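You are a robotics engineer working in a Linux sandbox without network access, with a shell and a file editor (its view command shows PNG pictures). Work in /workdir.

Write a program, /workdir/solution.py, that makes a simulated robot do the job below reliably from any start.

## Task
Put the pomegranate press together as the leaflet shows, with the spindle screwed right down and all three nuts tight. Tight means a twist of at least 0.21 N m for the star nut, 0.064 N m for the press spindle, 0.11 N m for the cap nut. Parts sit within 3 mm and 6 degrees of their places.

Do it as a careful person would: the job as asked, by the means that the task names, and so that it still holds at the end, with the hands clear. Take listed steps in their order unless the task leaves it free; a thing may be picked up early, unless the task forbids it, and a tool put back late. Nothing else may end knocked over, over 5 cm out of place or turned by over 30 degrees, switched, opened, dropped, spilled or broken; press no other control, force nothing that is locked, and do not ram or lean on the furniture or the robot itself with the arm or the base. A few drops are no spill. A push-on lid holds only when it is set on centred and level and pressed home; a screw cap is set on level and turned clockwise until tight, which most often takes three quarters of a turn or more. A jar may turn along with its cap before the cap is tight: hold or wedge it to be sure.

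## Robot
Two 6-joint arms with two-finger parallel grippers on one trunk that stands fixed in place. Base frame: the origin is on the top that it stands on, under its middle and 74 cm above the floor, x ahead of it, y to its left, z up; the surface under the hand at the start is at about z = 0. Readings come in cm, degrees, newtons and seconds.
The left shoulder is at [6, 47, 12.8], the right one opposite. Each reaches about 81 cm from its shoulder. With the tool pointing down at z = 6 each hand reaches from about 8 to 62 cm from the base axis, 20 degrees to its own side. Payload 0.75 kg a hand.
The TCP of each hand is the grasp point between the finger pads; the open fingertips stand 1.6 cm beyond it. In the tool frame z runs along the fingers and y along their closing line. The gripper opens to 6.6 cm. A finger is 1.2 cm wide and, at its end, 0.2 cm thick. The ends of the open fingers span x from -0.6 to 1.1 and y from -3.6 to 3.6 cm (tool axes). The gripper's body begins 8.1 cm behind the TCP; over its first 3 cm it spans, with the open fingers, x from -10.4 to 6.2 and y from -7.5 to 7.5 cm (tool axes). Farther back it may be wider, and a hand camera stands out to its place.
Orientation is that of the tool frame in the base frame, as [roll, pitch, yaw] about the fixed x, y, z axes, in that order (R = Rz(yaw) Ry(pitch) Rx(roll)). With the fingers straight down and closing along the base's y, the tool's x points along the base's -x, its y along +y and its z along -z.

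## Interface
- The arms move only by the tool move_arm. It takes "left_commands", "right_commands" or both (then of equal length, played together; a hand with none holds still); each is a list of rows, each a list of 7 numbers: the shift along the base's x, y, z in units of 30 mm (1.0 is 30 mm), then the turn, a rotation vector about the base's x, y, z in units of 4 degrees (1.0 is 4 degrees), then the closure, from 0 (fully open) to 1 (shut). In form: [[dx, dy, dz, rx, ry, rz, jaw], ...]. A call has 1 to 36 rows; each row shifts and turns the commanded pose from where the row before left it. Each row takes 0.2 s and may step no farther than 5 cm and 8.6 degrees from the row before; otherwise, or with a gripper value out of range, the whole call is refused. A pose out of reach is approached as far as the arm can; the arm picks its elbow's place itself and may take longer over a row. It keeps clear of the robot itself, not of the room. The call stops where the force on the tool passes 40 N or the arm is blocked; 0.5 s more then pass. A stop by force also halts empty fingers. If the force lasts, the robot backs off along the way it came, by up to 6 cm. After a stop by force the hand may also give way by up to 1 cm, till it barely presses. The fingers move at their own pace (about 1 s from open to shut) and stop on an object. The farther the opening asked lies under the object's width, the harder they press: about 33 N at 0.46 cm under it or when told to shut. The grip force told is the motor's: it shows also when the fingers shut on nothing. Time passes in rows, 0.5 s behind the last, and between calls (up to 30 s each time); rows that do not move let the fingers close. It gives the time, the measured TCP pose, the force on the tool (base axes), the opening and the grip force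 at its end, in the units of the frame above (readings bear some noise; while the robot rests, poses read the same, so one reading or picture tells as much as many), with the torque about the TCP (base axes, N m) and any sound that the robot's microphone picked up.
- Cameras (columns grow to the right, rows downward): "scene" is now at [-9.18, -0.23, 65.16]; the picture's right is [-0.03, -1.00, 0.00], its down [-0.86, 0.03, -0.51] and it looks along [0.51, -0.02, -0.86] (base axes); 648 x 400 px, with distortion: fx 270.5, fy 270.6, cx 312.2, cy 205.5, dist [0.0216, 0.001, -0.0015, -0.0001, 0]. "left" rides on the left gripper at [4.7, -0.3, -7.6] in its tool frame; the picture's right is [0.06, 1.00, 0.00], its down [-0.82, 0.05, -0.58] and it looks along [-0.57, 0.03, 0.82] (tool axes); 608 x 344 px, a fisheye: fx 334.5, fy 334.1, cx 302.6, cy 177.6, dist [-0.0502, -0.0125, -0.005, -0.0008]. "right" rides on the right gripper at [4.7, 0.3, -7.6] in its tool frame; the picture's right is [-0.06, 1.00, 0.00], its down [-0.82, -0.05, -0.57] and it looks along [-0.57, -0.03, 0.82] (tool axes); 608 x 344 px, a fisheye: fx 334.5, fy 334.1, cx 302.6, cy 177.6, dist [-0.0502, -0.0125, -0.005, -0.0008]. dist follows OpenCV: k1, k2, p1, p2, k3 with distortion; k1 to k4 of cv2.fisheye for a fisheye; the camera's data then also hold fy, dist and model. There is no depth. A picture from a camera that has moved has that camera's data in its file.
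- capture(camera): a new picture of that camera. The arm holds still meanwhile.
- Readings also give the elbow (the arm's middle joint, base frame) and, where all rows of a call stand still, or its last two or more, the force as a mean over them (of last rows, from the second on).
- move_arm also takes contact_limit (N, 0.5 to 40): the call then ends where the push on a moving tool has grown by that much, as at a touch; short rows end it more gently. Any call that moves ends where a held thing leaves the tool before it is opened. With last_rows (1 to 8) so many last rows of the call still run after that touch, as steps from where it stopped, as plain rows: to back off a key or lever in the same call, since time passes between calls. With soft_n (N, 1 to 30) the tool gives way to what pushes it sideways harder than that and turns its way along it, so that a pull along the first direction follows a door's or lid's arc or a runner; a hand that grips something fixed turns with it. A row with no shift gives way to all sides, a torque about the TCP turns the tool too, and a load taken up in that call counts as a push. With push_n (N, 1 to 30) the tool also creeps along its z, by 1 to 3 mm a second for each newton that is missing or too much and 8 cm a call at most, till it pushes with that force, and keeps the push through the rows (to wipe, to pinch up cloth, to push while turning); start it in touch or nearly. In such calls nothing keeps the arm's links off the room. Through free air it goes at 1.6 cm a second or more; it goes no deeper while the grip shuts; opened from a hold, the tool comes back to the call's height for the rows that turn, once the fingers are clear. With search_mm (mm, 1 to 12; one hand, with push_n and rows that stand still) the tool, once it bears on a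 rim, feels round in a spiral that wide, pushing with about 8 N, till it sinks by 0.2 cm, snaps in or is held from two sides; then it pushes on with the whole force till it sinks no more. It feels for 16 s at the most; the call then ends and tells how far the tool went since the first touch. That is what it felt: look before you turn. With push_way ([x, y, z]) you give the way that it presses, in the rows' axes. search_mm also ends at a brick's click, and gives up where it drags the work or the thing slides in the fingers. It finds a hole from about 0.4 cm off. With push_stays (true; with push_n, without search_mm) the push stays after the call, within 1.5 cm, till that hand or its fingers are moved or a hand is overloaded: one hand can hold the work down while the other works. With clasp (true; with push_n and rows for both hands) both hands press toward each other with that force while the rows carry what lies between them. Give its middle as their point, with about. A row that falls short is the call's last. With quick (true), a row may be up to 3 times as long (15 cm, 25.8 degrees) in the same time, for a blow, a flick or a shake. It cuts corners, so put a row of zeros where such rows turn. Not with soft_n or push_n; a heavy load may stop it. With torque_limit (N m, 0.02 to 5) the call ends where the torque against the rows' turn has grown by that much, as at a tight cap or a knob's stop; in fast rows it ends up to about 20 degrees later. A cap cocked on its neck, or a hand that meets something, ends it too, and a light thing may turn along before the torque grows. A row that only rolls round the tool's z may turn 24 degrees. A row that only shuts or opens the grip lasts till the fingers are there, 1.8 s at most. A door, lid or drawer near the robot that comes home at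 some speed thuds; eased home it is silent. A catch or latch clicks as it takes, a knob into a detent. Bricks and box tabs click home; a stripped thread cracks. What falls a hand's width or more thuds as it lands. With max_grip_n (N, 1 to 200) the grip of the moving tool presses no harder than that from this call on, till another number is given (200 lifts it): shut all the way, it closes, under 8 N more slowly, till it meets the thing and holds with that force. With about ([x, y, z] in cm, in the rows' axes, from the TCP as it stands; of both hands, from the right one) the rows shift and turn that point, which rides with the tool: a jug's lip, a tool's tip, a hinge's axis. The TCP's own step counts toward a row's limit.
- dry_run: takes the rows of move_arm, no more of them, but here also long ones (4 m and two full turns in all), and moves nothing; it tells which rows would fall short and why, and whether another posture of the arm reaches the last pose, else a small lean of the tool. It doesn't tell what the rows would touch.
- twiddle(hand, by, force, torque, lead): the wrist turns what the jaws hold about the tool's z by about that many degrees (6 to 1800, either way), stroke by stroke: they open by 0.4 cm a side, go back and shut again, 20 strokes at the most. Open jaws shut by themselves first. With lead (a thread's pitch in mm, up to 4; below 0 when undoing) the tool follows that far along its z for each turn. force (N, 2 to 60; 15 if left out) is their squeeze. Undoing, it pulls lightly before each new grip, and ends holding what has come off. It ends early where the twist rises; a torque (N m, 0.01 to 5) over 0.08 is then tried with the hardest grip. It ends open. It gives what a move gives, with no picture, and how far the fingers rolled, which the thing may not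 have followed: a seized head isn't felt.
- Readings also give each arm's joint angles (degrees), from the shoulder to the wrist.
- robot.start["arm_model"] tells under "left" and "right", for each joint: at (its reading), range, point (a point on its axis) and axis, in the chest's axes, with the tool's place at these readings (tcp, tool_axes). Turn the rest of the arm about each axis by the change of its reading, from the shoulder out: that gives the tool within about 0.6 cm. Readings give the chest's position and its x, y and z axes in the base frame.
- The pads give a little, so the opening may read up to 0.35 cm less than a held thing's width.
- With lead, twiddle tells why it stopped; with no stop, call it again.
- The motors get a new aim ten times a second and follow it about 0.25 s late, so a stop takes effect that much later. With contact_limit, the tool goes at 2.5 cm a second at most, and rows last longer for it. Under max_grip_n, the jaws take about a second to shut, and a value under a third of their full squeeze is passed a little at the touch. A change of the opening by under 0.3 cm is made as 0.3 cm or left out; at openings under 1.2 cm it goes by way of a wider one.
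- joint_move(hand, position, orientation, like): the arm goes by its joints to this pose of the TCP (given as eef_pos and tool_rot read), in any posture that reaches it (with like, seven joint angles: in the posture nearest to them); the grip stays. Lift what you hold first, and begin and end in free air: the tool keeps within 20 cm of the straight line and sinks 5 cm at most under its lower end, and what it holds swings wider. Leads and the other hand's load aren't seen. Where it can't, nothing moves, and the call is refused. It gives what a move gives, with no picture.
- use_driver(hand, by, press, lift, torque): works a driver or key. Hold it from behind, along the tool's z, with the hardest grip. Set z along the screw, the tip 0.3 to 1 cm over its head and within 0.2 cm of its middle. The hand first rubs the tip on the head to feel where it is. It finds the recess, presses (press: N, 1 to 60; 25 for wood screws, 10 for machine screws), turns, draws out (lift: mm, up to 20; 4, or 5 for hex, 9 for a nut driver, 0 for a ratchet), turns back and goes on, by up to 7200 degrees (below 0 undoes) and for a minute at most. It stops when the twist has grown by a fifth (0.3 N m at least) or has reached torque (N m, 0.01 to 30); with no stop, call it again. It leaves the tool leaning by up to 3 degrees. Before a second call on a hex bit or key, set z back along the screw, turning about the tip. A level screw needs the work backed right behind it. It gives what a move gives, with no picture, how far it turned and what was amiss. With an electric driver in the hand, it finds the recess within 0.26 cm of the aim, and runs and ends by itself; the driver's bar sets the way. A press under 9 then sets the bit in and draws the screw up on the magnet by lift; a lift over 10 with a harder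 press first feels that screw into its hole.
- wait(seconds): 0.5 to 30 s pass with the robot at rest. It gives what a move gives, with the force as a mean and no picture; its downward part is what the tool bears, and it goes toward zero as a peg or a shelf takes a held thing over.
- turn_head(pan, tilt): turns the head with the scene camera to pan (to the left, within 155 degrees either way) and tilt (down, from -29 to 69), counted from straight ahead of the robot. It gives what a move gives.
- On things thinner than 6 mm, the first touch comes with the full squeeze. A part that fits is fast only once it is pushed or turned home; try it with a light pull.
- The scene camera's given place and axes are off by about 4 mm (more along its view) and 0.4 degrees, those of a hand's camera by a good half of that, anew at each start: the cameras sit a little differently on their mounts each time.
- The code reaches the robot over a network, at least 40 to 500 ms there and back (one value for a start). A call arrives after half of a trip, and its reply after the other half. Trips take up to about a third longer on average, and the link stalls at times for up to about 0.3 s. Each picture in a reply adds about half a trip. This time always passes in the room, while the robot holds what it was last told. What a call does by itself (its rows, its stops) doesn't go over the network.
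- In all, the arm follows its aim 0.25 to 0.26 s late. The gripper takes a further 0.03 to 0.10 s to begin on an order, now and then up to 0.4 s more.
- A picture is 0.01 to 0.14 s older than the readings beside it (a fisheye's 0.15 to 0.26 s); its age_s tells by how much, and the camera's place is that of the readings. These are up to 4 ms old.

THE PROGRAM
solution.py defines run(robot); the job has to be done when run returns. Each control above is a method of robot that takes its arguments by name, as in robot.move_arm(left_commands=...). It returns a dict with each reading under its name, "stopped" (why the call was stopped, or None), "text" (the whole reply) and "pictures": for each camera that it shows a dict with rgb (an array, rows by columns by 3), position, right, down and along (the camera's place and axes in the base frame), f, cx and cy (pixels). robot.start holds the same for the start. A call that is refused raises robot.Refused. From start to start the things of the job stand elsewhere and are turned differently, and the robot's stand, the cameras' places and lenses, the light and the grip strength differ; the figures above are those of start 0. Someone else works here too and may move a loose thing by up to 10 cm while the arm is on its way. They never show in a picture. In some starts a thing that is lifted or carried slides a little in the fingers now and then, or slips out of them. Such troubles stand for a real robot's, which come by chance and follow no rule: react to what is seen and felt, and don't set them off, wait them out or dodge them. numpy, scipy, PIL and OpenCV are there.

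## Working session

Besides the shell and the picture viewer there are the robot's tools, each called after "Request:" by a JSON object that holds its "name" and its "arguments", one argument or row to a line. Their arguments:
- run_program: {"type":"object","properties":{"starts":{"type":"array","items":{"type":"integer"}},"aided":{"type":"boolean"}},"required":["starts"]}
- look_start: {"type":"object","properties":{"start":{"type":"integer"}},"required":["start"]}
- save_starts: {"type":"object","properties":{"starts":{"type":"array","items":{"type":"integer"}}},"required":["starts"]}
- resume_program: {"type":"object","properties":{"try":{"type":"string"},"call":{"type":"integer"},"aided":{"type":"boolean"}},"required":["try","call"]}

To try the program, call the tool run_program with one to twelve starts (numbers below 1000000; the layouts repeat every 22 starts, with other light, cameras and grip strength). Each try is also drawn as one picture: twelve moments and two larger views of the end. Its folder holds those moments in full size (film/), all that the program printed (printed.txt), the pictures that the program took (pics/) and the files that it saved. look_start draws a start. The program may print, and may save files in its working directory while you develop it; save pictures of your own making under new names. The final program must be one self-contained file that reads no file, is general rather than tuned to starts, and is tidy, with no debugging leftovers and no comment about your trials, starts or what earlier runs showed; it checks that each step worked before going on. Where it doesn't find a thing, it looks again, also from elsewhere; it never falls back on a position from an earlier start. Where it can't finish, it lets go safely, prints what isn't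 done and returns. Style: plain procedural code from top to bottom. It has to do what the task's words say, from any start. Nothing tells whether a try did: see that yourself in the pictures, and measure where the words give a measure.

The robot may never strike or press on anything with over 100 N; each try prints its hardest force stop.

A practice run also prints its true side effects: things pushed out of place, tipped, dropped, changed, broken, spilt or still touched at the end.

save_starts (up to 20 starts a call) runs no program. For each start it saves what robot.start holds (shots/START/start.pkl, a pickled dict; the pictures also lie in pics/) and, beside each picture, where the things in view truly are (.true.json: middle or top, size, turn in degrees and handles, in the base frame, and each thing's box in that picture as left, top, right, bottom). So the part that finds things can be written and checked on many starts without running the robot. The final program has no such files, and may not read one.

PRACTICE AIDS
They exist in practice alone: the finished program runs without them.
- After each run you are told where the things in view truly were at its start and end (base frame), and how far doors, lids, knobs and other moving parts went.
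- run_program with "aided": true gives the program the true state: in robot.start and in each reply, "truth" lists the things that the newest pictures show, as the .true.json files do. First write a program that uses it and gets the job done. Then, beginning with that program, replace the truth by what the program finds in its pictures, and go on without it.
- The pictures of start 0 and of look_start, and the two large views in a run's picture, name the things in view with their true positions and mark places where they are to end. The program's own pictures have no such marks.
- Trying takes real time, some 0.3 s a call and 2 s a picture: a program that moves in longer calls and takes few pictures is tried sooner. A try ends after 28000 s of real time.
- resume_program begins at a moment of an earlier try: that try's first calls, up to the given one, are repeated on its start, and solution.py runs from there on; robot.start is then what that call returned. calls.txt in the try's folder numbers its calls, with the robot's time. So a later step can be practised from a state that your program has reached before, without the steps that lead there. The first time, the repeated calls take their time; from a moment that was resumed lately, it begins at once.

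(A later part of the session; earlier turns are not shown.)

```bash
cd /workdir && cat src/j_take.py && cat src/m_run.py
```

```text
from i_find import *
# ---------------------------------------------------------------- how each part is held and where it goes


def part(width, pinch, grips, seats, entry, turn=15, force=200, opening=2.0, leans=(0, 10, 20, 30, 40, -10, -20),
         lift=1.5, slack=0.0):
    """width: across the fingers; pinch: the point between the pads that does the gripping; grips: (x, y, z, azimuth) on
    the part; seats: its places on the base; entry: the height at which it meets its guide; turn: its symmetry;
    slack: how far over its seat it is let go."""
    return Record(width=width, pinch=np.array(pinch, float), grips=grips, seats=seats, entry=entry, turn=turn,
                  force=force, opening=min(width + opening, FULL_GAP), leans=leans, lift=lift, slack=slack)


def on_rods(z):
    return [(x, 0, z) for x in RODS]


BESIDE_EARS = [(*xy, 1.2, bearing(xy) + side) for xy in circle(4.56, 12)[[1, 5, 7, 11]] for side in (-90, 90)]
SLANTS = (45, 55, 35, 65, 25, -45, -55, -35, -65)
PARTS = {
    "cup": part(4.72, (0.3, 0, 0.5), [(0, 0, 2.9, 0)], [(*CUP_RING, 1.4)], 1.7, force=12),
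    "catcher": part(5.42, (0.3, 0, 0.7), [(0, 0, 1.9, 0)], [(*CUP_RING, 3.65)], 5.4, force=12),
    "pan": part(0.24, (0.4, 0, 1.05), BESIDE_EARS, [(0, 0, 6.2)], ROD_TOP, turn=360, leans=(0, 10, -10, 20)),
    "disc": part(5.44, (0.4, 0, 1.25), [(0, 0, 0.65, 0)], [(0, 0, 6.62)], 7.5, force=20, leans=(0, 8, -8)),
    "basket": part(0.23, (0.3, 0, 0.5), [(0, 2.95, 4.6, 0), (0, -2.95, 4.6, 0)], [(0, 0, 6.62)], 7.85),
    "plunger": part(1.6, (0.3, 0, 0.5), [(0, 0, 5.0, 0)], [(0, 0, 7.82)], 12.15, force=20),
    "tube": part(1.6, (0.3, 0, 0.5), [(0, 0, 5.2, 0), (0, 0, 7.5, 0)], on_rods(6.62), ROD_TOP, lift=3.5),
    "bar": part(3.18, (0.3, 0, 0.7), [(x, 0, 1.3, 0) for x in (0, -3, 3)], [(0, 0, 15.72)], ROD_TOP, turn=180),
    "washer": part(1.6, (0.45, 0, 1.3), [(0, 0, 0.1, 0)], on_rods(17.5), ROD_TOP, opening=1.2, slack=1.1),
    "star": part(3.0, (0.2, 0, 0.9), [(0, 0, 1.15, 90)], on_rods(17.7), ROD_TOP, turn=60, force=20, opening=1.6,
                 leans=(0, 10, -10, 20), slack=0.9),
    "spindle": part(2.6, (0.3, 0, 0.9), [(0, 0, 5.0, 0)], [(0, 0, 13.8)], 17.5, opening=1.4, leans=SLANTS, lift=3.5,
                    slack=1.5),
    "grip": part(5.6, (0.3, 0, 1.25), [(0, 0, 0.65, 0)], [(0, 0, 19.8)], 22.0, turn=30, force=20, leans=(0, 8, -8)),
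    "cap": part(2.2, (0.3, 0, 1.15), [(0, 0, 0.85, 0)], [(0, 0, 21.0)], 22.0, leans=(0, 10, -10), slack=0.65),
    "lying tube": part(1.6, (0.3, 0, 1.15), [(0, 0, 5.2, 0)], on_rods(6.62), ROD_TOP, leans=SLANTS, lift=2.5),
}
BY_THE_SHAFT = part(1.13, (0.4, 0, 1.15), [(0, 0, z, 0) for z in (2.6, 1.9, 1.2)], [], 0, opening=1.0, lift=2.5)
HOVER = 1.8


def set_goal(thing):
    """Chooses how the part is to be held and where it goes, by how it stands now."""
    thing.lying = tilt_of(world(thing)) > 45 or thing.kind == "spindle"
    thing.spec = PARTS.get("lying " * thing.lying + thing.kind, PARTS[thing.kind])
    thing.seat = thing.spec.seats[thing.number]
    thing.depth = thing.spec.entry - thing.seat[2]


# ---------------------------------------------------------------- taking parts up


def grasp_pose(spec, grip, lean):
    """The tool's pose in the part's axes."""
    return tool_pose(grip[:3], grip[3], lean) @ pose(-spec.pinch)


def ease(arm, room, poses, floor=0.0):
    """How comfortable a set of tool poses is: below zero if one of them is blocked or out of reach."""
    if poses[0][2, 2] > -0.3 or apply(poses[0], room.hand[:, :3])[:, 2].min() < floor + 0.22:
        return -9.0
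    angles = [motor_angles(arm, T) for T in poses]
    if not all(within_limits(q, 1.5) for q in angles):
        return -9.0
    slack = min(np.minimum(q - JOINT_LOW, JOINT_HIGH - q).min() for q in angles)
    gap = min(clearance(room, T) for T in poses)
    return gap + 0.1 if gap < 0.3 else min(gap, 1.5) + min(slack, 15) / 15 + 0.5 - max(abs(q[3]) for q in angles) / 180


def best_of(choices):
    return max(choices, key=lambda choice: choice[0], default=(-9, None))


def room_for(job, arm, thing, spec):
    """The surroundings of the open hand at a part. The fingers may reach into the pan once that is on the base."""
    pan = job.things["pan"]
    return surroundings(job, arm, [thing] + [pan] * pan.done, spec.opening, load=False)


def pick_choices(job, arm, thing, spec, grasp, place):
    """The tool's poses that take the part from this place with this grasp. Those that have failed count less."""
    room, floor = room_for(job, arm, thing, spec), min(apply(place, thing.shape.corners)[:, 2].min(), 0)
    choices = []
    for turn in range(0, 360, spec.turn):
        T = place @ spin(turn) @ grasp
        failures = sum(norm(as_six(inv(T) @ failed) / (3, 3, 3, 25, 25, 40)) < 1 for failed in thing.failed)
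        choices.append((ease(arm, room, [T, raised(T, 3), raised(T, 6)], floor) * 0.5 ** failures, T))
    return choices


def seat_choices(job, arm, thing, grasp):
    """The tool's poses that have the part on its seat with this grasp."""
    room = room_for(job, arm, thing, thing.spec)
    heights = np.linspace(1, thing.depth + HOVER, 4)
    turns = range(0, 360, thing.spec.turn if is_keyed(thing) else 15)
    poses = [thing.holder.T @ pose(thing.seat) @ spin(turn) @ grasp for turn in turns]
    return [(ease(arm, room, [raised(T, h) for h in heights]), T) for T in poses]


def choose_grasp(job, arm, thing, place):
    """The tool's pose that takes the part from this place so that it can be put on its seat."""
    spec, choices = thing.spec, []
    for rank, lean in enumerate(spec.leans):
        for order, grip in enumerate(spec.grips):
            grasp = grasp_pose(spec, grip, lean)
            score, T = best_of(pick_choices(job, arm, thing, spec, grasp, place))
            if score > 0:
                score = min(score, best_of(seat_choices(job, arm, thing, grasp))[0])
                choices.append((score * 0.9 ** rank * 0.99 ** order, T))
        if best_of(choices)[0] > 3 * 0.9 ** (rank + 1):
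            break
    return best_of(choices)


def neighbours(job, thing):
    centre = world(thing)[:3, 3]
    return [other for other in job.things.values() if other is not thing and other.seen
            and norm(world(other)[:3, 3] - centre) < 25]


def measure_loose(job, arm, thing, radius, turns=(0,)):
    """Fits a loose part to a new picture; it counts as lost if it isn't there."""
    view, others = hand_view(job, arm), neighbours(job, thing)
    match, T = match_on_table(view, thing, thing.T, others, radius, turns)
    colour = colour_match(view, thing.kind, T, others, job.edge)
    print('  look', round(match, 2), round(colour, 2), (T - thing.T)[:3, 3], round(wrap(yaw_of(T) - yaw_of(thing.T))))  #DBG
    if match < (LOOKS[thing.kind].sure if radius > 1 else 0.12) or match * colour < 0.03:
        raise lose_sight(thing)
    thing.T, thing.measured = T, True


def look_closely(job, arm, thing, T):
    """Measures the part from a pose like the one that is to take it."""
    set_gap(job, arm, FULL_GAP)
    if is_lying_spindle(thing):
        return measure_spindle(job, arm, thing)
    size = np.ptp(apply(thing.T, thing.shape.corners), axis=0).max()
    bring_camera(job, arm, middle_of(thing.shape, thing.T), 13 + 0.5 * size, T @ nod(max(0, 125 - tilt_of(T @ arm.mount))))
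    if tilt_of(thing.T) > 20:
        turns = (-10, -5, 0, 5, 10, 173, 180, 187)
    else:
        turns = (0,) if thing.kind in ROUND else ANY_TURN.get(thing.kind, (-10, -5, 0, 5, 10))
    measure_loose(job, arm, thing, 2.8, turns)


def take(job, arm, thing, spec, T):
    """Looks at the part, grips it with the tool at about this pose, and lifts it."""
    grasp = inv(thing.T) @ T
    look_closely(job, arm, thing, T)
    score, T = best_of([(score - 0.02 * norm(rotvec(other @ inv(T))), other)
                        for score, other in pick_choices(job, arm, thing, spec, grasp, thing.T) if score > -0.1])
    if T is None:
        raise Trouble(f"the {thing.name} can't be taken that way")
    thing.failed.append(T)
    grasp, before = inv(thing.T) @ T, thing.T
    set_gap(job, arm, spec.opening)
    top = apply(thing.T, thing.shape.corners)[:, 2].max()
    above = raised(T, max(top + 2.6 - T[2, 3], 2))
    approach(job, arm, above)
    settle(job, arm, above, tolerance=0.2)
    measure_loose(job, arm, thing, 0.8)
    T = raised(thing.T @ grasp, (before - thing.T)[2, 3] / 2)
    slide(job, arm, T, 0.5)
    settle(job, arm, T, spec.pinch, 0.12)
    measure_loose(job, arm, thing, 0.4)
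    print('  at grasp', (inv(hand_pose(arm)) @ thing.T - inv(grasp))[:3, 3], miss(arm, T))  #DBG
    if norm(miss(arm, T, spec.pinch)[:3]) > 0.6:
        raise Trouble(f"the hand does not get to the {thing.name}")
    pinch(job, arm, thing, spec, grasp)
    thing.failed.pop()
    thing.not_at.clear()
    rise(job, arm, spec.lift)


def close_on(job, arm, thing, spec, force):
    """Shuts the fingers, and makes sure that they have the part between them."""
    set_gap(job, arm, 0, force)
    if not max(spec.width - 0.37, 0.1) < arm.gap < spec.width + 0.35:
        set_gap(job, arm, spec.opening)
        raise Trouble(f"the fingers did not close on the {thing.name}")


def pinch(job, arm, thing, spec, grasp):
    """Takes hold of the part, which draws it into the middle between the fingers."""
    held = inv(hand_pose(arm)) @ world(thing)
    held[1, 3] -= apply(held @ grasp, spec.pinch)[1]
    close_on(job, arm, thing, spec, spec.force)
    print('  gap', arm.gap, job.reply[arm.side + '_finger_force'])  #DBG
    thing.parent, thing.racked, thing.measured = frame(pose(spec.pinch), parent=arm.hand), False, False
    thing.T = pose(-spec.pinch) @ held
    arm.load, arm.load_gap = thing, arm.gap
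from l_move import *
# ---------------------------------------------------------------- the job

STEPS = ["cup", "catcher", "pan", "disc", "basket", "plunger", "tube 1", "tube 2", "bar", "washer 1", "washer 2",
         "star 1", "star 2", "spindle", "grip", "cap"]


def new_thing(name, holder):
    kind = name.split()[0]
    thing = frame(flat(100, 0), shape=SHAPES[kind])
    vars(thing).update(name=name, kind=kind, number=int(name.endswith("2")), holder=holder, seen=False, measured=False,
                       racked=kind in ("tube", "washer"), not_at=[], failed=[], done=False)
    return thing


def new_job(robot):
    base = new_thing("base", None)
    things = {"base": base, **{name: new_thing(name, base) for name in ["leaflet", "rack"] + STEPS}}
    return Record(robot=robot, reply=robot.start, arms={side: new_arm(robot.start, side) for side in SHOULDER},
                  things=things, clutter=[(35, 0, 70, ROD_TOP)], head_shift=np.zeros(3), edge=0.0, wall=66.0)


def look_round(job):
    """Takes both arms out of the way and finds what is on the table."""
    for arm in job.arms.values():
        park(job, arm)
    for pan in (-30, 20, 0):
        if pan == 0 or not all(job.things[kind].seen for kind in LARGE):
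            view = head_view(job, pan)
            survey(job, view)
    print('  survey', job.scores, [name for name, thing in job.things.items() if not thing.seen])  #DBG
    return view


def get_ready(job):
    """Finds everything, and calibrates the right arm and the head's camera on the base."""
    base, right = job.things["base"], job.arms["right"]
    for arm in job.arms.values():
        if not arm.aim_known:
            regain_aim(job, arm)
        park(job, arm)
    view = head_view(job)
    survey(job, view)
    if not all(job.things[kind].seen for kind in ("base", "leaflet", "rack")):
        view = look_round(job)
    if not base.seen:
        raise Trouble("the base is not to be seen")
    print('  survey', job.scores, [name for name, thing in job.things.items() if not thing.seen])  #DBG
    calibrate_mount(job, right)
    before = base.T
    calibrate_arm(job, right, base, 7)
    shift = (base.T - before)[:3, 3] * (1, 1, 0)
    if norm(shift) < 2.5:
        job.head_shift += shift
        for other in [view.camera] + [thing for thing in job.things.values() if thing is not base and thing.seen]:
            other.T = shifted(other.T, shift)
    sweep(job, [job.things[name] for name in STEPS], 5)
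    map_clutter(job, view)


def find(job, thing):
    """Looks for a part that has not been seen yet, or was not where it had been."""
    if thing.kind != "spindle":
        look_round(job)
    sweep(job, [thing], 20)
    if not thing.seen:
        thing.not_at.clear()
        raise Trouble(f"the {thing.name} is not to be found")
    look_round(job)


def move_aside(job, thing, score):
    """Takes the part to a place on the table where the right hand gets a better hold of it, if there is one."""
    right, left = job.arms["right"], job.arms["left"]
    park(job, right)
    giver = left if thing.T[1, 3] > -10 else right
    if not giver.calibrated:
        calibrate_mount(job, giver)
        calibrate_arm(job, giver, thing, 5)
    holds = [thing.spec] + [BY_THE_SHAFT] * (thing.kind == "spindle")
    better, way = best_of([choose_handover(job, giver, thing, spec) for spec in holds])
    print('  handover', giver.side, round(better, 2), way and (way[0].width, way[2][:2, 3]))  #DBG
    if better > max(score, 0):
        spec, T, place = way
        take(job, giver, thing, spec, T)
        set_down(job, giver, place)
        park(job, left)


def fetch(job, arm, thing):
    """Gets the part into the hand, so that it can be put on its seat."""
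    if not thing.seen:
        find(job, thing)
    set_goal(thing)
    job.clutter = [post for post in job.clutter if norm(post[:2] - middle_of(thing.shape, thing.T)[:2]) > 5]
    score, T = choose_grasp(job, arm, thing, thing.T)
    print('  grasp', round(score, 2))  #DBG
    if score < 0.6:
        move_aside(job, thing, score)
        score, T = choose_grasp(job, arm, thing, thing.T)
    if score <= 0:
        raise Trouble(f"the {thing.name} can't be taken")
    take(job, arm, thing, thing.spec, T)


def fit_part(job, thing):
    """Goes on with a part from wherever it is now: on the table, in the hand or on its seat."""
    arm = job.arms["right"]
    if is_loose(thing):
        if thing.name == "tube 1":
            draw_base_near(job, arm)
        fetch(job, arm, thing)
    if arm.load is thing:
        put_on(job, arm)
    check_seated(job, arm, thing)
    if thing.kind in THREADS:
        screw_down(job, arm, thing)
    thing.done = True


def free_hands(job):
    """Stands whatever is still held on the table, and takes the hands away."""
    for arm in job.arms.values():
        if arm.load is not None:
            rise(job, arm, 3)
            for place in table_places(job, arm.load, [arm]):
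                score, place = put_choice(job, arm, arm.load, inv(in_hand(arm)), place)
                if score > 1:
                    set_down(job, arm, place)
                    break
        elif arm.jaw == 1:
            set_gap(job, arm, min(arm.gap + 1.2, FULL_GAP))
        park(job, arm)


def keep_trying(job, step, *arguments):
    """Does a step, and after trouble begins it afresh. False if it does not work."""
    for attempt in range(8):
        try:
            if attempt:
                free_hands(job)
                look_round(job)
            step(job, *arguments)
            return True
        except Trouble as trouble:
            print(f"Trouble: {trouble}.")
    return False


def run(robot):
    job = new_job(robot)
    if keep_trying(job, get_ready):
        mark(job, 'ready')  #DBG
        for name in STEPS:
            if not keep_trying(job, fit_part, job.things[name]):
                break
            mark(job, name)  #DBG
    keep_trying(job, free_hands)
    left_over = [name for name in STEPS if not job.things[name].done]
    print("Not fitted: " + ", ".join(left_over) + "." if left_over else "The press is put together.")
```

```bash
cd /workdir && cat src/i_find.py
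```

```text
from h_look import *
from scipy.ndimage import binary_fill_holes, maximum_filter
# ---------------------------------------------------------------- finding things on the table

CELL = 0.3
TABLE = np.stack(np.meshgrid(np.arange(-4, 74, CELL), np.arange(-75, 52, CELL), [0.0], indexing="ij"), -1)[:, :, 0]


def look(colour, level, turns=(0,), rest=np.eye(4), least=0.19, sure=0.19, perch=0.0):
    """colour: (low, high) of brightness, redness and yellowness against the table's; level: the height of the outline;
    rest: how it lies; least: the score that counts as a find; sure: the match that bears it out from close by;
    perch: the height of things that it may lie on."""
    return Record(low=np.array(colour[0]), high=np.array(colour[1]), level=level, turns=turns, rest=rest, least=least,
                  sure=sure, perch=perch)


RED = (-1.6, 0.3, -0.5), (0.3, 1.4, -0.1)
STEEL = (-1.2, -0.25, -0.35), (0.7, -0.08, -0.12)
PALE = (-0.5, -0.25, -0.35), (0.7, -0.06, -0.08)
SHINY = (-1.2, -0.25, -0.4), (1.0, -0.05, -0.08)
WHITE = (0.12, -0.25, -0.35), (0.9, -0.08, -0.12)
DARK = (-1.8, -0.25, -0.4), (-0.45, -0.04, -0.08)
BROWN = (-1.3, 0.06, -0.08), (-0.45, 0.25, 0.15)
SHADED = (-1.1, -0.08, -0.12), (-0.4, 0.05, 0.1)
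GOLD = (-1.2, -0.05, 0.22), (0.7, 0.4, 2.0)
WOOD = (-0.5, -0.04, -0.06), (0.4, 0.05, 0.12)
ALL_ROUND = range(0, 360, 15)
LYING_SPINDLE = pose((0, 0, 1.3)) @ nod(90) @ pose((0, 0, -5))
LOOKS = {
    "base": look(RED, 1.3, ALL_ROUND),
    "leaflet": look(PALE, 0, (-4, 4), least=0.1),
    "rack": look(BROWN, 0.8, ALL_ROUND),
    "bar": look(RED, 1.3, range(0, 180, 10), sure=0.28),
    "pan": look(STEEL, 0.8, ALL_ROUND),
    "grip": look(RED, 1.0),
    "basket": look(SHADED, 5.5),
    "disc": look(WHITE, 1.0, sure=0.28),
    "plunger": look(DARK, 0.45),
    "catcher": look(STEEL, 2.0, sure=0.23),
    "cup": look(PALE, 4.0, sure=0.23),
    "star": look(DARK, 1.2, sure=0.23),
    "cap": look(GOLD, 0.9, sure=0.23),
    "spindle": look(SHINY, 1.3, rest=LYING_SPINDLE, least=0.12),
    "washer": look(GOLD, 0.2, sure=0.23, perch=1.5),
    "tube": look(SHINY, 0.8, range(0, 180, 15), pose((0, 0, 0.8)) @ nod(90) @ pose((0, 0, -4.55))),
}
LARGE = ("base", "leaflet", "rack", "bar", "pan")
ANY_TURN = {"star": (-20, 0, 20), "grip": range(-40, 41, 10), "spindle": (-30, 0, 30)}


def tints(view):
    """Brightness, redness and yellowness of each pixel, as logarithms and against those of the wooden table."""
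    if not hasattr(view, "tints"):
        r, g, b = np.moveaxis(np.log(view.light) / GAMMA, -1, 0)
        raw = np.stack([g, r - g, g - b], -1)
        pixels = pixels_of(view, TABLE[::3, ::3])
        some = sample(raw, pixels[in_picture(view.lens, pixels)])
        wood = some[np.all(np.abs(some - (4.9, 0.23, 0.35)) < (0.7, 0.11, 0.14), axis=1)]
        wood = wood[wood[:, 0] > np.median(wood[:, 0]) - 0.25] if len(wood) else np.array([(4.9, 0.23, 0.35)])
        view.tints = (raw - np.median(wood, 0)).astype(np.float32)
        for _ in range(2):
            bare = likeness(view, *WOOD)[::4, ::4, None]
            drift = cv2.GaussianBlur(view.tints[::4, ::4] * bare, (0, 0), 6) / (cv2.GaussianBlur(bare, (0, 0), 6)[..., None] + 0.05)
            view.tints -= cv2.resize(drift, tuple(view.lens.size))
    return view.tints


def likeness(view, low, high):
    """From 0 to 1, how well each pixel lies within these tints."""
    beyond = np.maximum(np.maximum(low - tints(view), tints(view) - high), 0) / (0.12, 0.04, 0.05)
    return np.exp(-0.5 * (beyond ** 2).sum(-1)).astype(np.float32)


def shows(view, pixels):
    return in_picture(view.lens, pixels, 0) & (True if view.mask is None else sample(view.mask, pixels) < 0.5)


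def from_above(view, image, level):
    """An image of this view as seen from above at one height."""
    pixels = pixels_of(view, TABLE + UP * level)
    return sample(image, pixels) * shows(view, pixels)


def on_floor(view, pixels):
    """The points of the table's plane that these pixels show."""
    camera = world(view.camera)
    rays = pixel_rays(view.lens, pixels) @ camera[:3, :3].T
    return (camera[:3, 3] + rays * camera[2, 3] / np.maximum(-rays[:, 2:], 0.01)).reshape(pixels.shape[:-1] + (3,))


def table_edge(view):
    """Where the wooden table ends on the right."""
    wood = from_above(view, likeness(view, *WOOD), 0)[(TABLE[:, 0, 0] > 26) & (TABLE[:, 0, 0] < 66)]
    return float(TABLE[0, np.argmax(wood.mean(0) > 0.4), 1])


def wall_foot(view, edge):
    """How far ahead the table and the counter beside it meet the wall."""
    ground = lattice((65, 80), (edge - 14, edge + 20), (0, 0), 0.25).reshape(-1, 61, 3)
    strip = cv2.GaussianBlur(sample(tints(view), pixels_of(view, ground)), (0, 0), 2)
    change = np.abs(np.gradient(strip[..., 1:], axis=1)).sum(-1)
    return float(ground[0, np.argmax(np.minimum(change, 0.025).mean(0)), 0])


def middle_of(shape, T):
    corners = apply(T, shape.corners)
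    return (corners.max(0) + corners.min(0)) / 2


def outline_filter(shape, T):
    """Weights that reward a colour within the shape's outline from above and punish it just outside."""
    half = int(norm(apply(T, shape.corners)[:, :2]).max() / CELL) + 6
    x, y = np.mgrid[-half:half + 1, -half:half + 1] * CELL
    eye, back = UP * 900, inv(T)
    rays = (np.stack([x, y, 0 * x], -1).reshape(-1, 3) - eye) @ T[:3, :3]
    inside = binary_fill_holes(first_hit(shape, apply(back, eye), rays).reshape(x.shape) < 9)
    around = maximum_filter(inside, 9) & ~maximum_filter(inside, 3)
    return (inside / inside.sum() - 0.8 * around / around.sum()).astype(np.float32)


def coloured_places(job, view, kind, hidden):
    """Poses at which the view has a patch with the colour and the outline of this kind of thing, the best first."""
    spec = LOOKS[kind]
    like, open_ = likeness(view, spec.low, spec.high), 1 - hidden.astype(np.float32)
    guessed = cv2.GaussianBlur(like * open_, (0, 0), 2) / (cv2.GaussianBlur(open_, (0, 0), 2) + 0.05)
    image = from_above(view, np.where(hidden, guessed, like), spec.level)
    weights = outline_filter(SHAPES[kind], spec.rest)
    centre, size = ((len(weights) - 1) / 2,) * 2, weights.shape
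    scores = np.array([cv2.filter2D(image, -1, cv2.warpAffine(weights, cv2.getRotationMatrix2D(centre, turn, 1), size),
                                    borderType=cv2.BORDER_CONSTANT) for turn in spec.turns])
    on_table = (TABLE[..., 1] > job.edge - 1) & (TABLE[..., 0] < job.wall - 3)
    peaks = np.argwhere((scores == maximum_filter(scores, (3, 11, 11), mode="wrap")) & (scores > 0.15) & on_table)
    peaks = sorted(map(tuple, peaks), key=lambda peak: -scores[peak])[:40]
    return [flat(*TABLE[i, j], spec.turns[k]) @ spec.rest for k, i, j in peaks]


def match_on_table(view, thing, T, solids, radius, turns=(0,)):
    """Slides and turns a thing from the pose T till it fits the view. Gives the match and the pose."""
    turn = 0 if thing.kind in ROUND and tilt_of(T) < 20 else 10
    spot = frame(pose(middle_of(thing.shape, T)), (radius, radius, 0.1, 0.3, 0.3, turn))
    body = frame(inv(spot.T) @ T, parent=spot, shape=thing.shape)
    body.name = thing.name  #DBG
    return search(view, spot, [body], solids, radius, turns), world(body)


def silhouette(view, solids, pixels):
    """How far off the solids are met behind these pixels; inf where none is."""
    camera = world(view.camera)
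    rays, depth = pixel_rays(view.lens, pixels) @ camera[:3, :3].T, np.full(len(pixels), np.inf)
    for solid in solids:
        back = inv(world(solid))
        depth = np.minimum(depth, first_hit(solid.shape, apply(back, camera[:3, 3]), rays @ back[:3, :3].T))
    return depth


def hidden_by(view, solids):
    """The pixels that show these solids."""
    pixels = np.stack(np.meshgrid(*(np.arange(0.5, size, 2) for size in view.lens.size)), -1)
    met = silhouette(view, solids, pixels.reshape(-1, 2)).reshape(pixels.shape[:2]) < np.inf
    return np.kron(met, np.ones((2, 2), bool))


def robot_solids():
    return [frame(pose((x, y, 0)), shape=turned([(r + 1, 0), (r + 1, min(top, 20)), (0, min(top, 20))], []))
            for x, y, r, top in ROBOT_POSTS]


def colour_match(view, kind, T, solids, edge):
    """From 0 to 1, how well a thing at T has its own colour within its outline and bare table around it.

    A standing tube mirrors its surroundings and has no colour of its own."""
    if kind == "tube" and tilt_of(T) < 20:
        return 0.9
    corners = pixels_of(view, apply(T, SHAPES[kind].corners))
    low, high = corners.min(0), corners.max(0)
    step = max(0.7, np.sqrt(np.prod(high - low)) / 40)
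    grid = np.stack(np.meshgrid(*(np.arange(a - 7 * step, b + 7 * step, step) for a, b in zip(low, high))), -1)
    own, others = (silhouette(view, bodies, grid.reshape(-1, 2)).reshape(grid.shape[:2])
                   for bodies in ([frame(T, shape=SHAPES[kind])], solids))
    inside, shown = binary_fill_holes(own < np.inf), shows(view, grid)
    around = maximum_filter(inside, 13) & ~maximum_filter(inside, 5) & shown & (others == np.inf)
    around &= on_floor(view, grid)[..., 1] > edge + 1
    seen = inside & shown & (others >= own)
    coloured = sample(likeness(view, LOOKS[kind].low, LOOKS[kind].high), grid)[seen].sum() / max(seen.sum(), 0.5 * inside.sum(), 1)
    bare = (sample(likeness(view, *WOOD), grid)[around].sum() + 8) / (around.sum() + 10)
    return float(coloured * bare)


def is_loose(thing):
    return thing.parent is None


def height_under(T, shape, others):
    """The height of the other things at the middle of a shape at T."""
    x, y, _ = middle_of(shape, T)
    return max([top for other in others for px, py, radius, top in posts_of(other) if np.hypot(x - px, y - py) < radius] + [0])


def round_axis(radius, heights, angles=(0,)):
    """Places along an axis, across it and toward the eye."""
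    return [(z, radius * np.sin(angle), radius * np.cos(angle)) for z in heights for angle in angles]


FLUTES = round_axis(1.3, np.linspace(-0.75, 0.7, 4), np.linspace(-0.75, 0.75, 6))
BESIDE_FLUTES = round_axis(1.3, (-1.35, 1.35), (-0.75, -0.55, 0.55, 0.75)) + round_axis(1.75, (-0.6, 0.5), (-1.57, 1.57))
SHAFT = round_axis(0.5, np.linspace(-4.65, -1.25, 9), (-0.4, 0.4))
BESIDE_SHAFT = round_axis(0.95, np.linspace(-4.5, -1.7, 4), (-1.57, 1.57)) + round_axis(0, (-5.5, -5.7, -5.9))
HEAD, BEYOND_HEAD = round_axis(0.25, (1.4, 1.9, 2.5, 2.9)), round_axis(0.3, (3.7, 4.1, 4.5))


def grain(view):
    """Each pixel's squared slopes in brightness (xx, xy, yy), and how much it looks like bright steel."""
    if not hasattr(view, "grain"):
        gx, gy = (cv2.Sobel(np.log(view.rgb.mean(-1) + 20), -1, dx, 1 - dx) / 8 for dx in (1, 0))
        view.grain = np.dstack([cv2.GaussianBlur(np.dstack([gx * gx, gx * gy, gy * gy]), (0, 0), 1.3), likeness(view, *SHINY)])
    return view.grain


def spindle_scores(view, places):
    """How well the view shows a lying spindle with its collar at each x, y, z and heading.

    It mirrors the table, so its outline is faint; but its collar is fluted, and its thread ribbed and grey."""
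    axis = np.c_[np.cos(np.radians(places[:, 3])), np.sin(np.radians(places[:, 3])), np.zeros(len(places))]
    across = unit(np.cross(axis, world(view.camera)[:3, 3] - places[:, :3]))

    def shown(probes, fluted=False):
        points = places[:, None, :3] + np.array(probes) @ np.stack([axis, across, np.cross(across, axis)], 1)
        pixels = pixels_of(view, points)
        dx, dy = np.moveaxis(unit(pixels_of(view, points + 0.05 * axis[:, None]) - pixels), -1, 0)
        xx, xy, yy, grey = np.moveaxis(sample(grain(view), pixels), -1, 0)
        along = np.maximum(xx * dx ** 2 + 2 * xy * dx * dy + yy * dy ** 2, 0)
        along, athwart = np.sqrt(along), np.sqrt(np.maximum(xx + yy - along, 0))
        stripes = np.maximum(athwart - along if fluted else along - athwart / 2, 0) ** 2
        stripes, seen = stripes / (stripes + 0.0009), shows(view, pixels)
        return ((stripes if fluted else 0.6 * stripes + 0.4 * grey) * seen).sum(1) / np.maximum(seen.sum(1), 0.7 * len(probes))

    collar = shown(FLUTES, True) - 0.8 * shown(BESIDE_FLUTES, True)
    ends = shown(SHAFT) - 0.8 * shown(BESIDE_SHAFT) + 0.4 * (shown(HEAD) - shown(BEYOND_HEAD))
    return np.sqrt(np.maximum(collar, 0) * np.maximum(ends, 0))


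def spot_spindle(job, view, spots):
    """The best score and pose for a spindle that lies with its collar near one of these spots, maybe on the rack."""
    rack = job.things["rack"]
    places = np.c_[spots, np.zeros(len(spots))][:, None] + np.outer(ALL_ROUND, (0, 0, 0, 1))
    near = np.array(list(itertools.product((-1, 0, 1), (-1, 0, 1), (0,), range(-32, 33, 16))))
    for step, keep in ((0.25, 12), (0.12, 4), (0.06, 1), (0, 1)):
        places = places.reshape(-1, 4)
        on_rack = np.all(np.abs(apply(inv(rack.T), places[:, :3])[:, :2] + (0.5, 0)) < (12.4, 3.4), axis=1) & rack.seen
        places[:, 2] = 1.3 + 0.78 * on_rack
        scores = np.concatenate([spindle_scores(view, some) for some in np.array_split(places, len(places) // 8000 + 1)])
        places = places[np.argsort(-scores)[:keep], None] + near * step
    x, y, z, heading = places[0, 0]
    return float(scores.max()), flat(x, y, z - 1.3, heading) @ LYING_SPINDLE


def lying_spindle(job, view, thing, solids):
    """Looks for the lying spindle wherever the table right under the camera is in plain view."""
    spots, eye = TABLE[::2, ::2].reshape(-1, 3), world(view.camera)[:3, 3]
    keep = (spots[:, 1] > job.edge) & (norm(spots - eye) < min(38, 1.35 * eye[2]))
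    for x, y, radius, *_ in ROBOT_POSTS + [(*place[:2], 1.5) for place in thing.not_at]:
        keep &= norm(spots[:, :2] - (x, y)) > radius + 1
    pixels = pixels_of(view, spots[keep, None] + np.c_[circle(1.6, 6), np.full(6, 1.7)])
    plain = shows(view, pixels) & (sample(hidden_by(view, solids + robot_solids()).astype(np.float32), pixels) < 0.5)
    return spot_spindle(job, view, spots[keep][plain.all(1)]) if plain.all(1).any() else (0.0, thing.T)


def sightings(job, view, thing, solids, hidden):
    """Where the view may show the thing, as (score, pose), the likeliest first."""
    spec, rack, found, poses = LOOKS[thing.kind], job.things["rack"], [], []
    if thing.kind == "spindle":
        score, T = lying_spindle(job, view, thing, [other for other in solids if other is not rack])
        found += [(score / 3, T)] * (score > 0.46)
    else:
        poses = [(T, height_under(T, thing.shape, solids)) for T in coloured_places(job, view, thing.kind, hidden)]
        poses = [raised(T, height) for T, height in poses if height <= spec.perch][:7]
    racked = [rack.T @ pose(place) for place in RACK_PLACES.get(thing.kind, []) if rack.seen]
    poses += [T for T in racked if not height_under(T, thing.shape, [other for other in solids if other is not rack])]
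    turns = (-5, 5) if len(spec.turns) > 1 else ANY_TURN.get(thing.kind, (0,))
    for T in poses:
        match, T = match_on_table(view, thing, T, solids, 9 if thing.kind == "leaflet" else 1.2, turns)
        if not any(norm((middle_of(thing.shape, T) - place)[:2]) < 1.2 for place in thing.not_at):
            home = rack if thing.kind in RACK_PLACES else job.things["base"]
            far = norm(T[:3, 3] - home.T[:3, 3]) / 65 * (home.seen and thing.kind not in LARGE)
            found.append((match * colour_match(view, thing.kind, T, solids, job.edge) / (1 + 2 * far ** 4), T))
    return sorted(found, key=lambda sighting: -sighting[0])


def stock_rack(job):
    """Puts the tubes and washers that have not left the rack on their places there."""
    rack = job.things["rack"]
    for kind in ("tube", "washer"):
        for number, place in enumerate(RACK_PLACES[kind], 1):
            thing = job.things[f"{kind} {number}"]
            if thing.racked:
                thing.T, thing.seen = rack.T @ pose(place), rack.seen


def note_place(thing, T):
    """Takes over where a thing is seen, unless it still lies where it was measured from close by."""
    if not (thing.seen and thing.measured and norm((T - thing.T)[:2, 3]) < 1.2):
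        thing.T, thing.seen, thing.measured = T, True, False


def assign(job, view, things):
    """Gives each of these things the sighting that suits all of them best, if there is one."""
    solids = [other for other in job.things.values() if other.seen and not any(other is thing for thing in things)]
    hidden = hidden_by(view, solids)
    seen = {thing.kind: sightings(job, view, thing, solids, hidden) for thing in things}
    places, options = [], {}
    for row, thing in enumerate(things):
        spec = LOOKS[thing.kind]
        for score, T in seen[thing.kind][::-1]:
            ray = unit(np.r_[middle_of(thing.shape, T)[:2], spec.level] - world(view.camera)[:3, 3])
            column = next((k for k, place in enumerate(places) if norm(place - ray) < 0.028), len(places))
            places[column:column + 1] = [ray]
            if score > spec.least:
                options[row, column] = score * (1.5 if thing.seen and norm((T - thing.T)[:2, 3]) < 2 else 1), T
    job.scores = {things[r].name: round(s, 2) for (r, c), (s, _) in sorted(options.items(), key=lambda o: o[1][0])}  #DBG
    worth = np.zeros((len(things), len(places) + len(things)))
    for key, (score, _) in options.items():
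        worth[key] = score
    for key in zip(*linear_sum_assignment(-worth)):
        if key in options:
            note_place(things[key[0]], options[key][1])


def map_clutter(job, view):
    """Posts over all that is neither bare table nor a known thing, as high as the head's view allows it to be."""
    known = [thing for thing in job.things.values() if thing.seen] + robot_solids()
    strange = (likeness(view, *WOOD) < 0.1) & ~maximum_filter(binary_fill_holes(hidden_by(view, known)), 9)
    strange = cv2.morphologyEx(strange.astype(np.float32), cv2.MORPH_OPEN, np.ones((3, 3)))
    ground = lattice((0, 70), (job.edge + 3, 58), (0, 0), 1.5)
    filled = np.array([sample(strange, pixels_of(view, ground + UP * z)) > 0.4 for z in range(27)])
    heights = np.cumprod(filled, axis=0).sum(0)
    job.clutter = [(x, y, 1.1, top if top > 24 else min(top + 1, 9)) for (x, y, _), top in zip(ground, heights) if top]
    job.clutter += [(x, job.edge - 17, 6, 14) for x in range(14, 75, 6)]


def head_view(job, pan=0):
    command(job, "turn_head", pan=pan, tilt=56)
    picture = job.robot.capture(camera="scene")["pictures"]["scene"]
    return make_view(picture, frame(shifted(camera_pose(picture), job.head_shift)))


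def follow_base(job, view, radius, turns):
    """Finds the base, with the parts on it, near its last place. Gives the match."""
    base = job.things["base"]
    base.prior, base.sigma = base.T, np.array([radius, radius, 0.1, 0.3, 0.3, 10])
    match = search(view, base, with_parts(job, base), [], radius, turns)
    base.T, base.sigma = flat(*base.T[:2, 3], 0, yaw_of(base.T)), np.zeros(6)
    return match


def survey(job, view):
    """Finds what is on the table in a picture of the head's camera."""
    solids, job.edge = [], table_edge(view)
    job.wall = wall_foot(view, job.edge) - 1
    for kind in LARGE:
        thing = job.things[kind]
        if kind == "base" and thing.seen:
            follow_base(job, view, 11, range(-24, 25, 6))
        elif is_loose(thing) and not (kind == "leaflet" and thing.seen):
            for score, T in sightings(job, view, thing, solids, hidden_by(view, solids))[:1]:
                if score > LOOKS[kind].least:
                    note_place(thing, T)
        if is_loose(thing) and thing.seen:
            solids += with_parts(job, thing)
    stock_rack(job)
    assign(job, view, [thing for thing in job.things.values()
                       if is_loose(thing) and not thing.racked and thing.kind not in LARGE + ("spindle",)])
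    map_clutter(job, view)


def lose_sight(thing):
    thing.not_at.append(middle_of(thing.shape, thing.T))
    thing.seen, thing.racked = False, thing.racked and len(thing.not_at) < 2
    return Trouble(f"the {thing.name} is not where it was seen")


def is_lying_spindle(thing):
    return thing.kind == "spindle" and thing.seen and tilt_of(thing.T) > 45


def measure_spindle(job, arm, thing):
    """Looks straight down on the lying spindle, and on the rack if that is beside it."""
    rack, middle = job.things["rack"], middle_of(thing.shape, thing.T)
    for distance in (16, 20):
        bring_camera(job, arm, middle, distance, tool_pose(middle, bearing(middle - SHOULDER[arm.side]), -30))
        view = hand_view(job, arm)
        if rack.seen and norm(middle - rack.T[:3, 3]) < 14:
            match, T = match_on_table(view, rack, rack.T, [], 1.5, (-2, 2))
            print('  rack', round(match, 2), as_six(inv(rack.T) @ T))  #DBG
            rack.T = flat(*T[:2, 3], 0, yaw_of(T)) if match > 0.3 else rack.T
            stock_rack(job)
        score, T = spot_spindle(job, view, middle + lattice((-4, 4), (-4, 4), (0, 0), 0.5))
        print('  spindle', round(score, 2), middle_of(thing.shape, T), round(bearing(T[:3, 2])))  #DBG
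        if score > 0.53:
            thing.T, thing.measured = T, True
            return
    raise lose_sight(thing)


def sweep(job, things, count):
    """Looks for things with the right hand's camera, first round the places where they are likeliest."""
    arm = job.arms["right"]
    spots = list(lattice((6, 58), (job.edge + 8, 8), (0, 0), 14))
    spots += [thing.T[:3, 3] * (1, 1, 0) for thing in things if not thing.seen and thing.T[0, 3] < job.wall]
    for _ in range(count):
        lost = [thing for thing in things if not thing.seen]
        if not lost or not spots:
            break
        likeliest = lost[0].T[:3, 3] if lost[0].T[0, 3] < job.wall else job.things["rack"].T[:3, 3] + (3, 8, 0)
        spot = spots.pop(int(np.argmin(norm(np.array(spots) - likeliest))))
        try:
            bring_camera(job, arm, spot, 27, tool_pose(spot, bearing(spot - SHOULDER[arm.side]), -15))
            assign(job, hand_view(job, arm), lost)
            print('  sweep', [thing.name for thing in lost], job.scores)  #DBG
            for thing in filter(is_lying_spindle, lost):
                measure_spindle(job, arm, thing)
        except Trouble:
            continue
```

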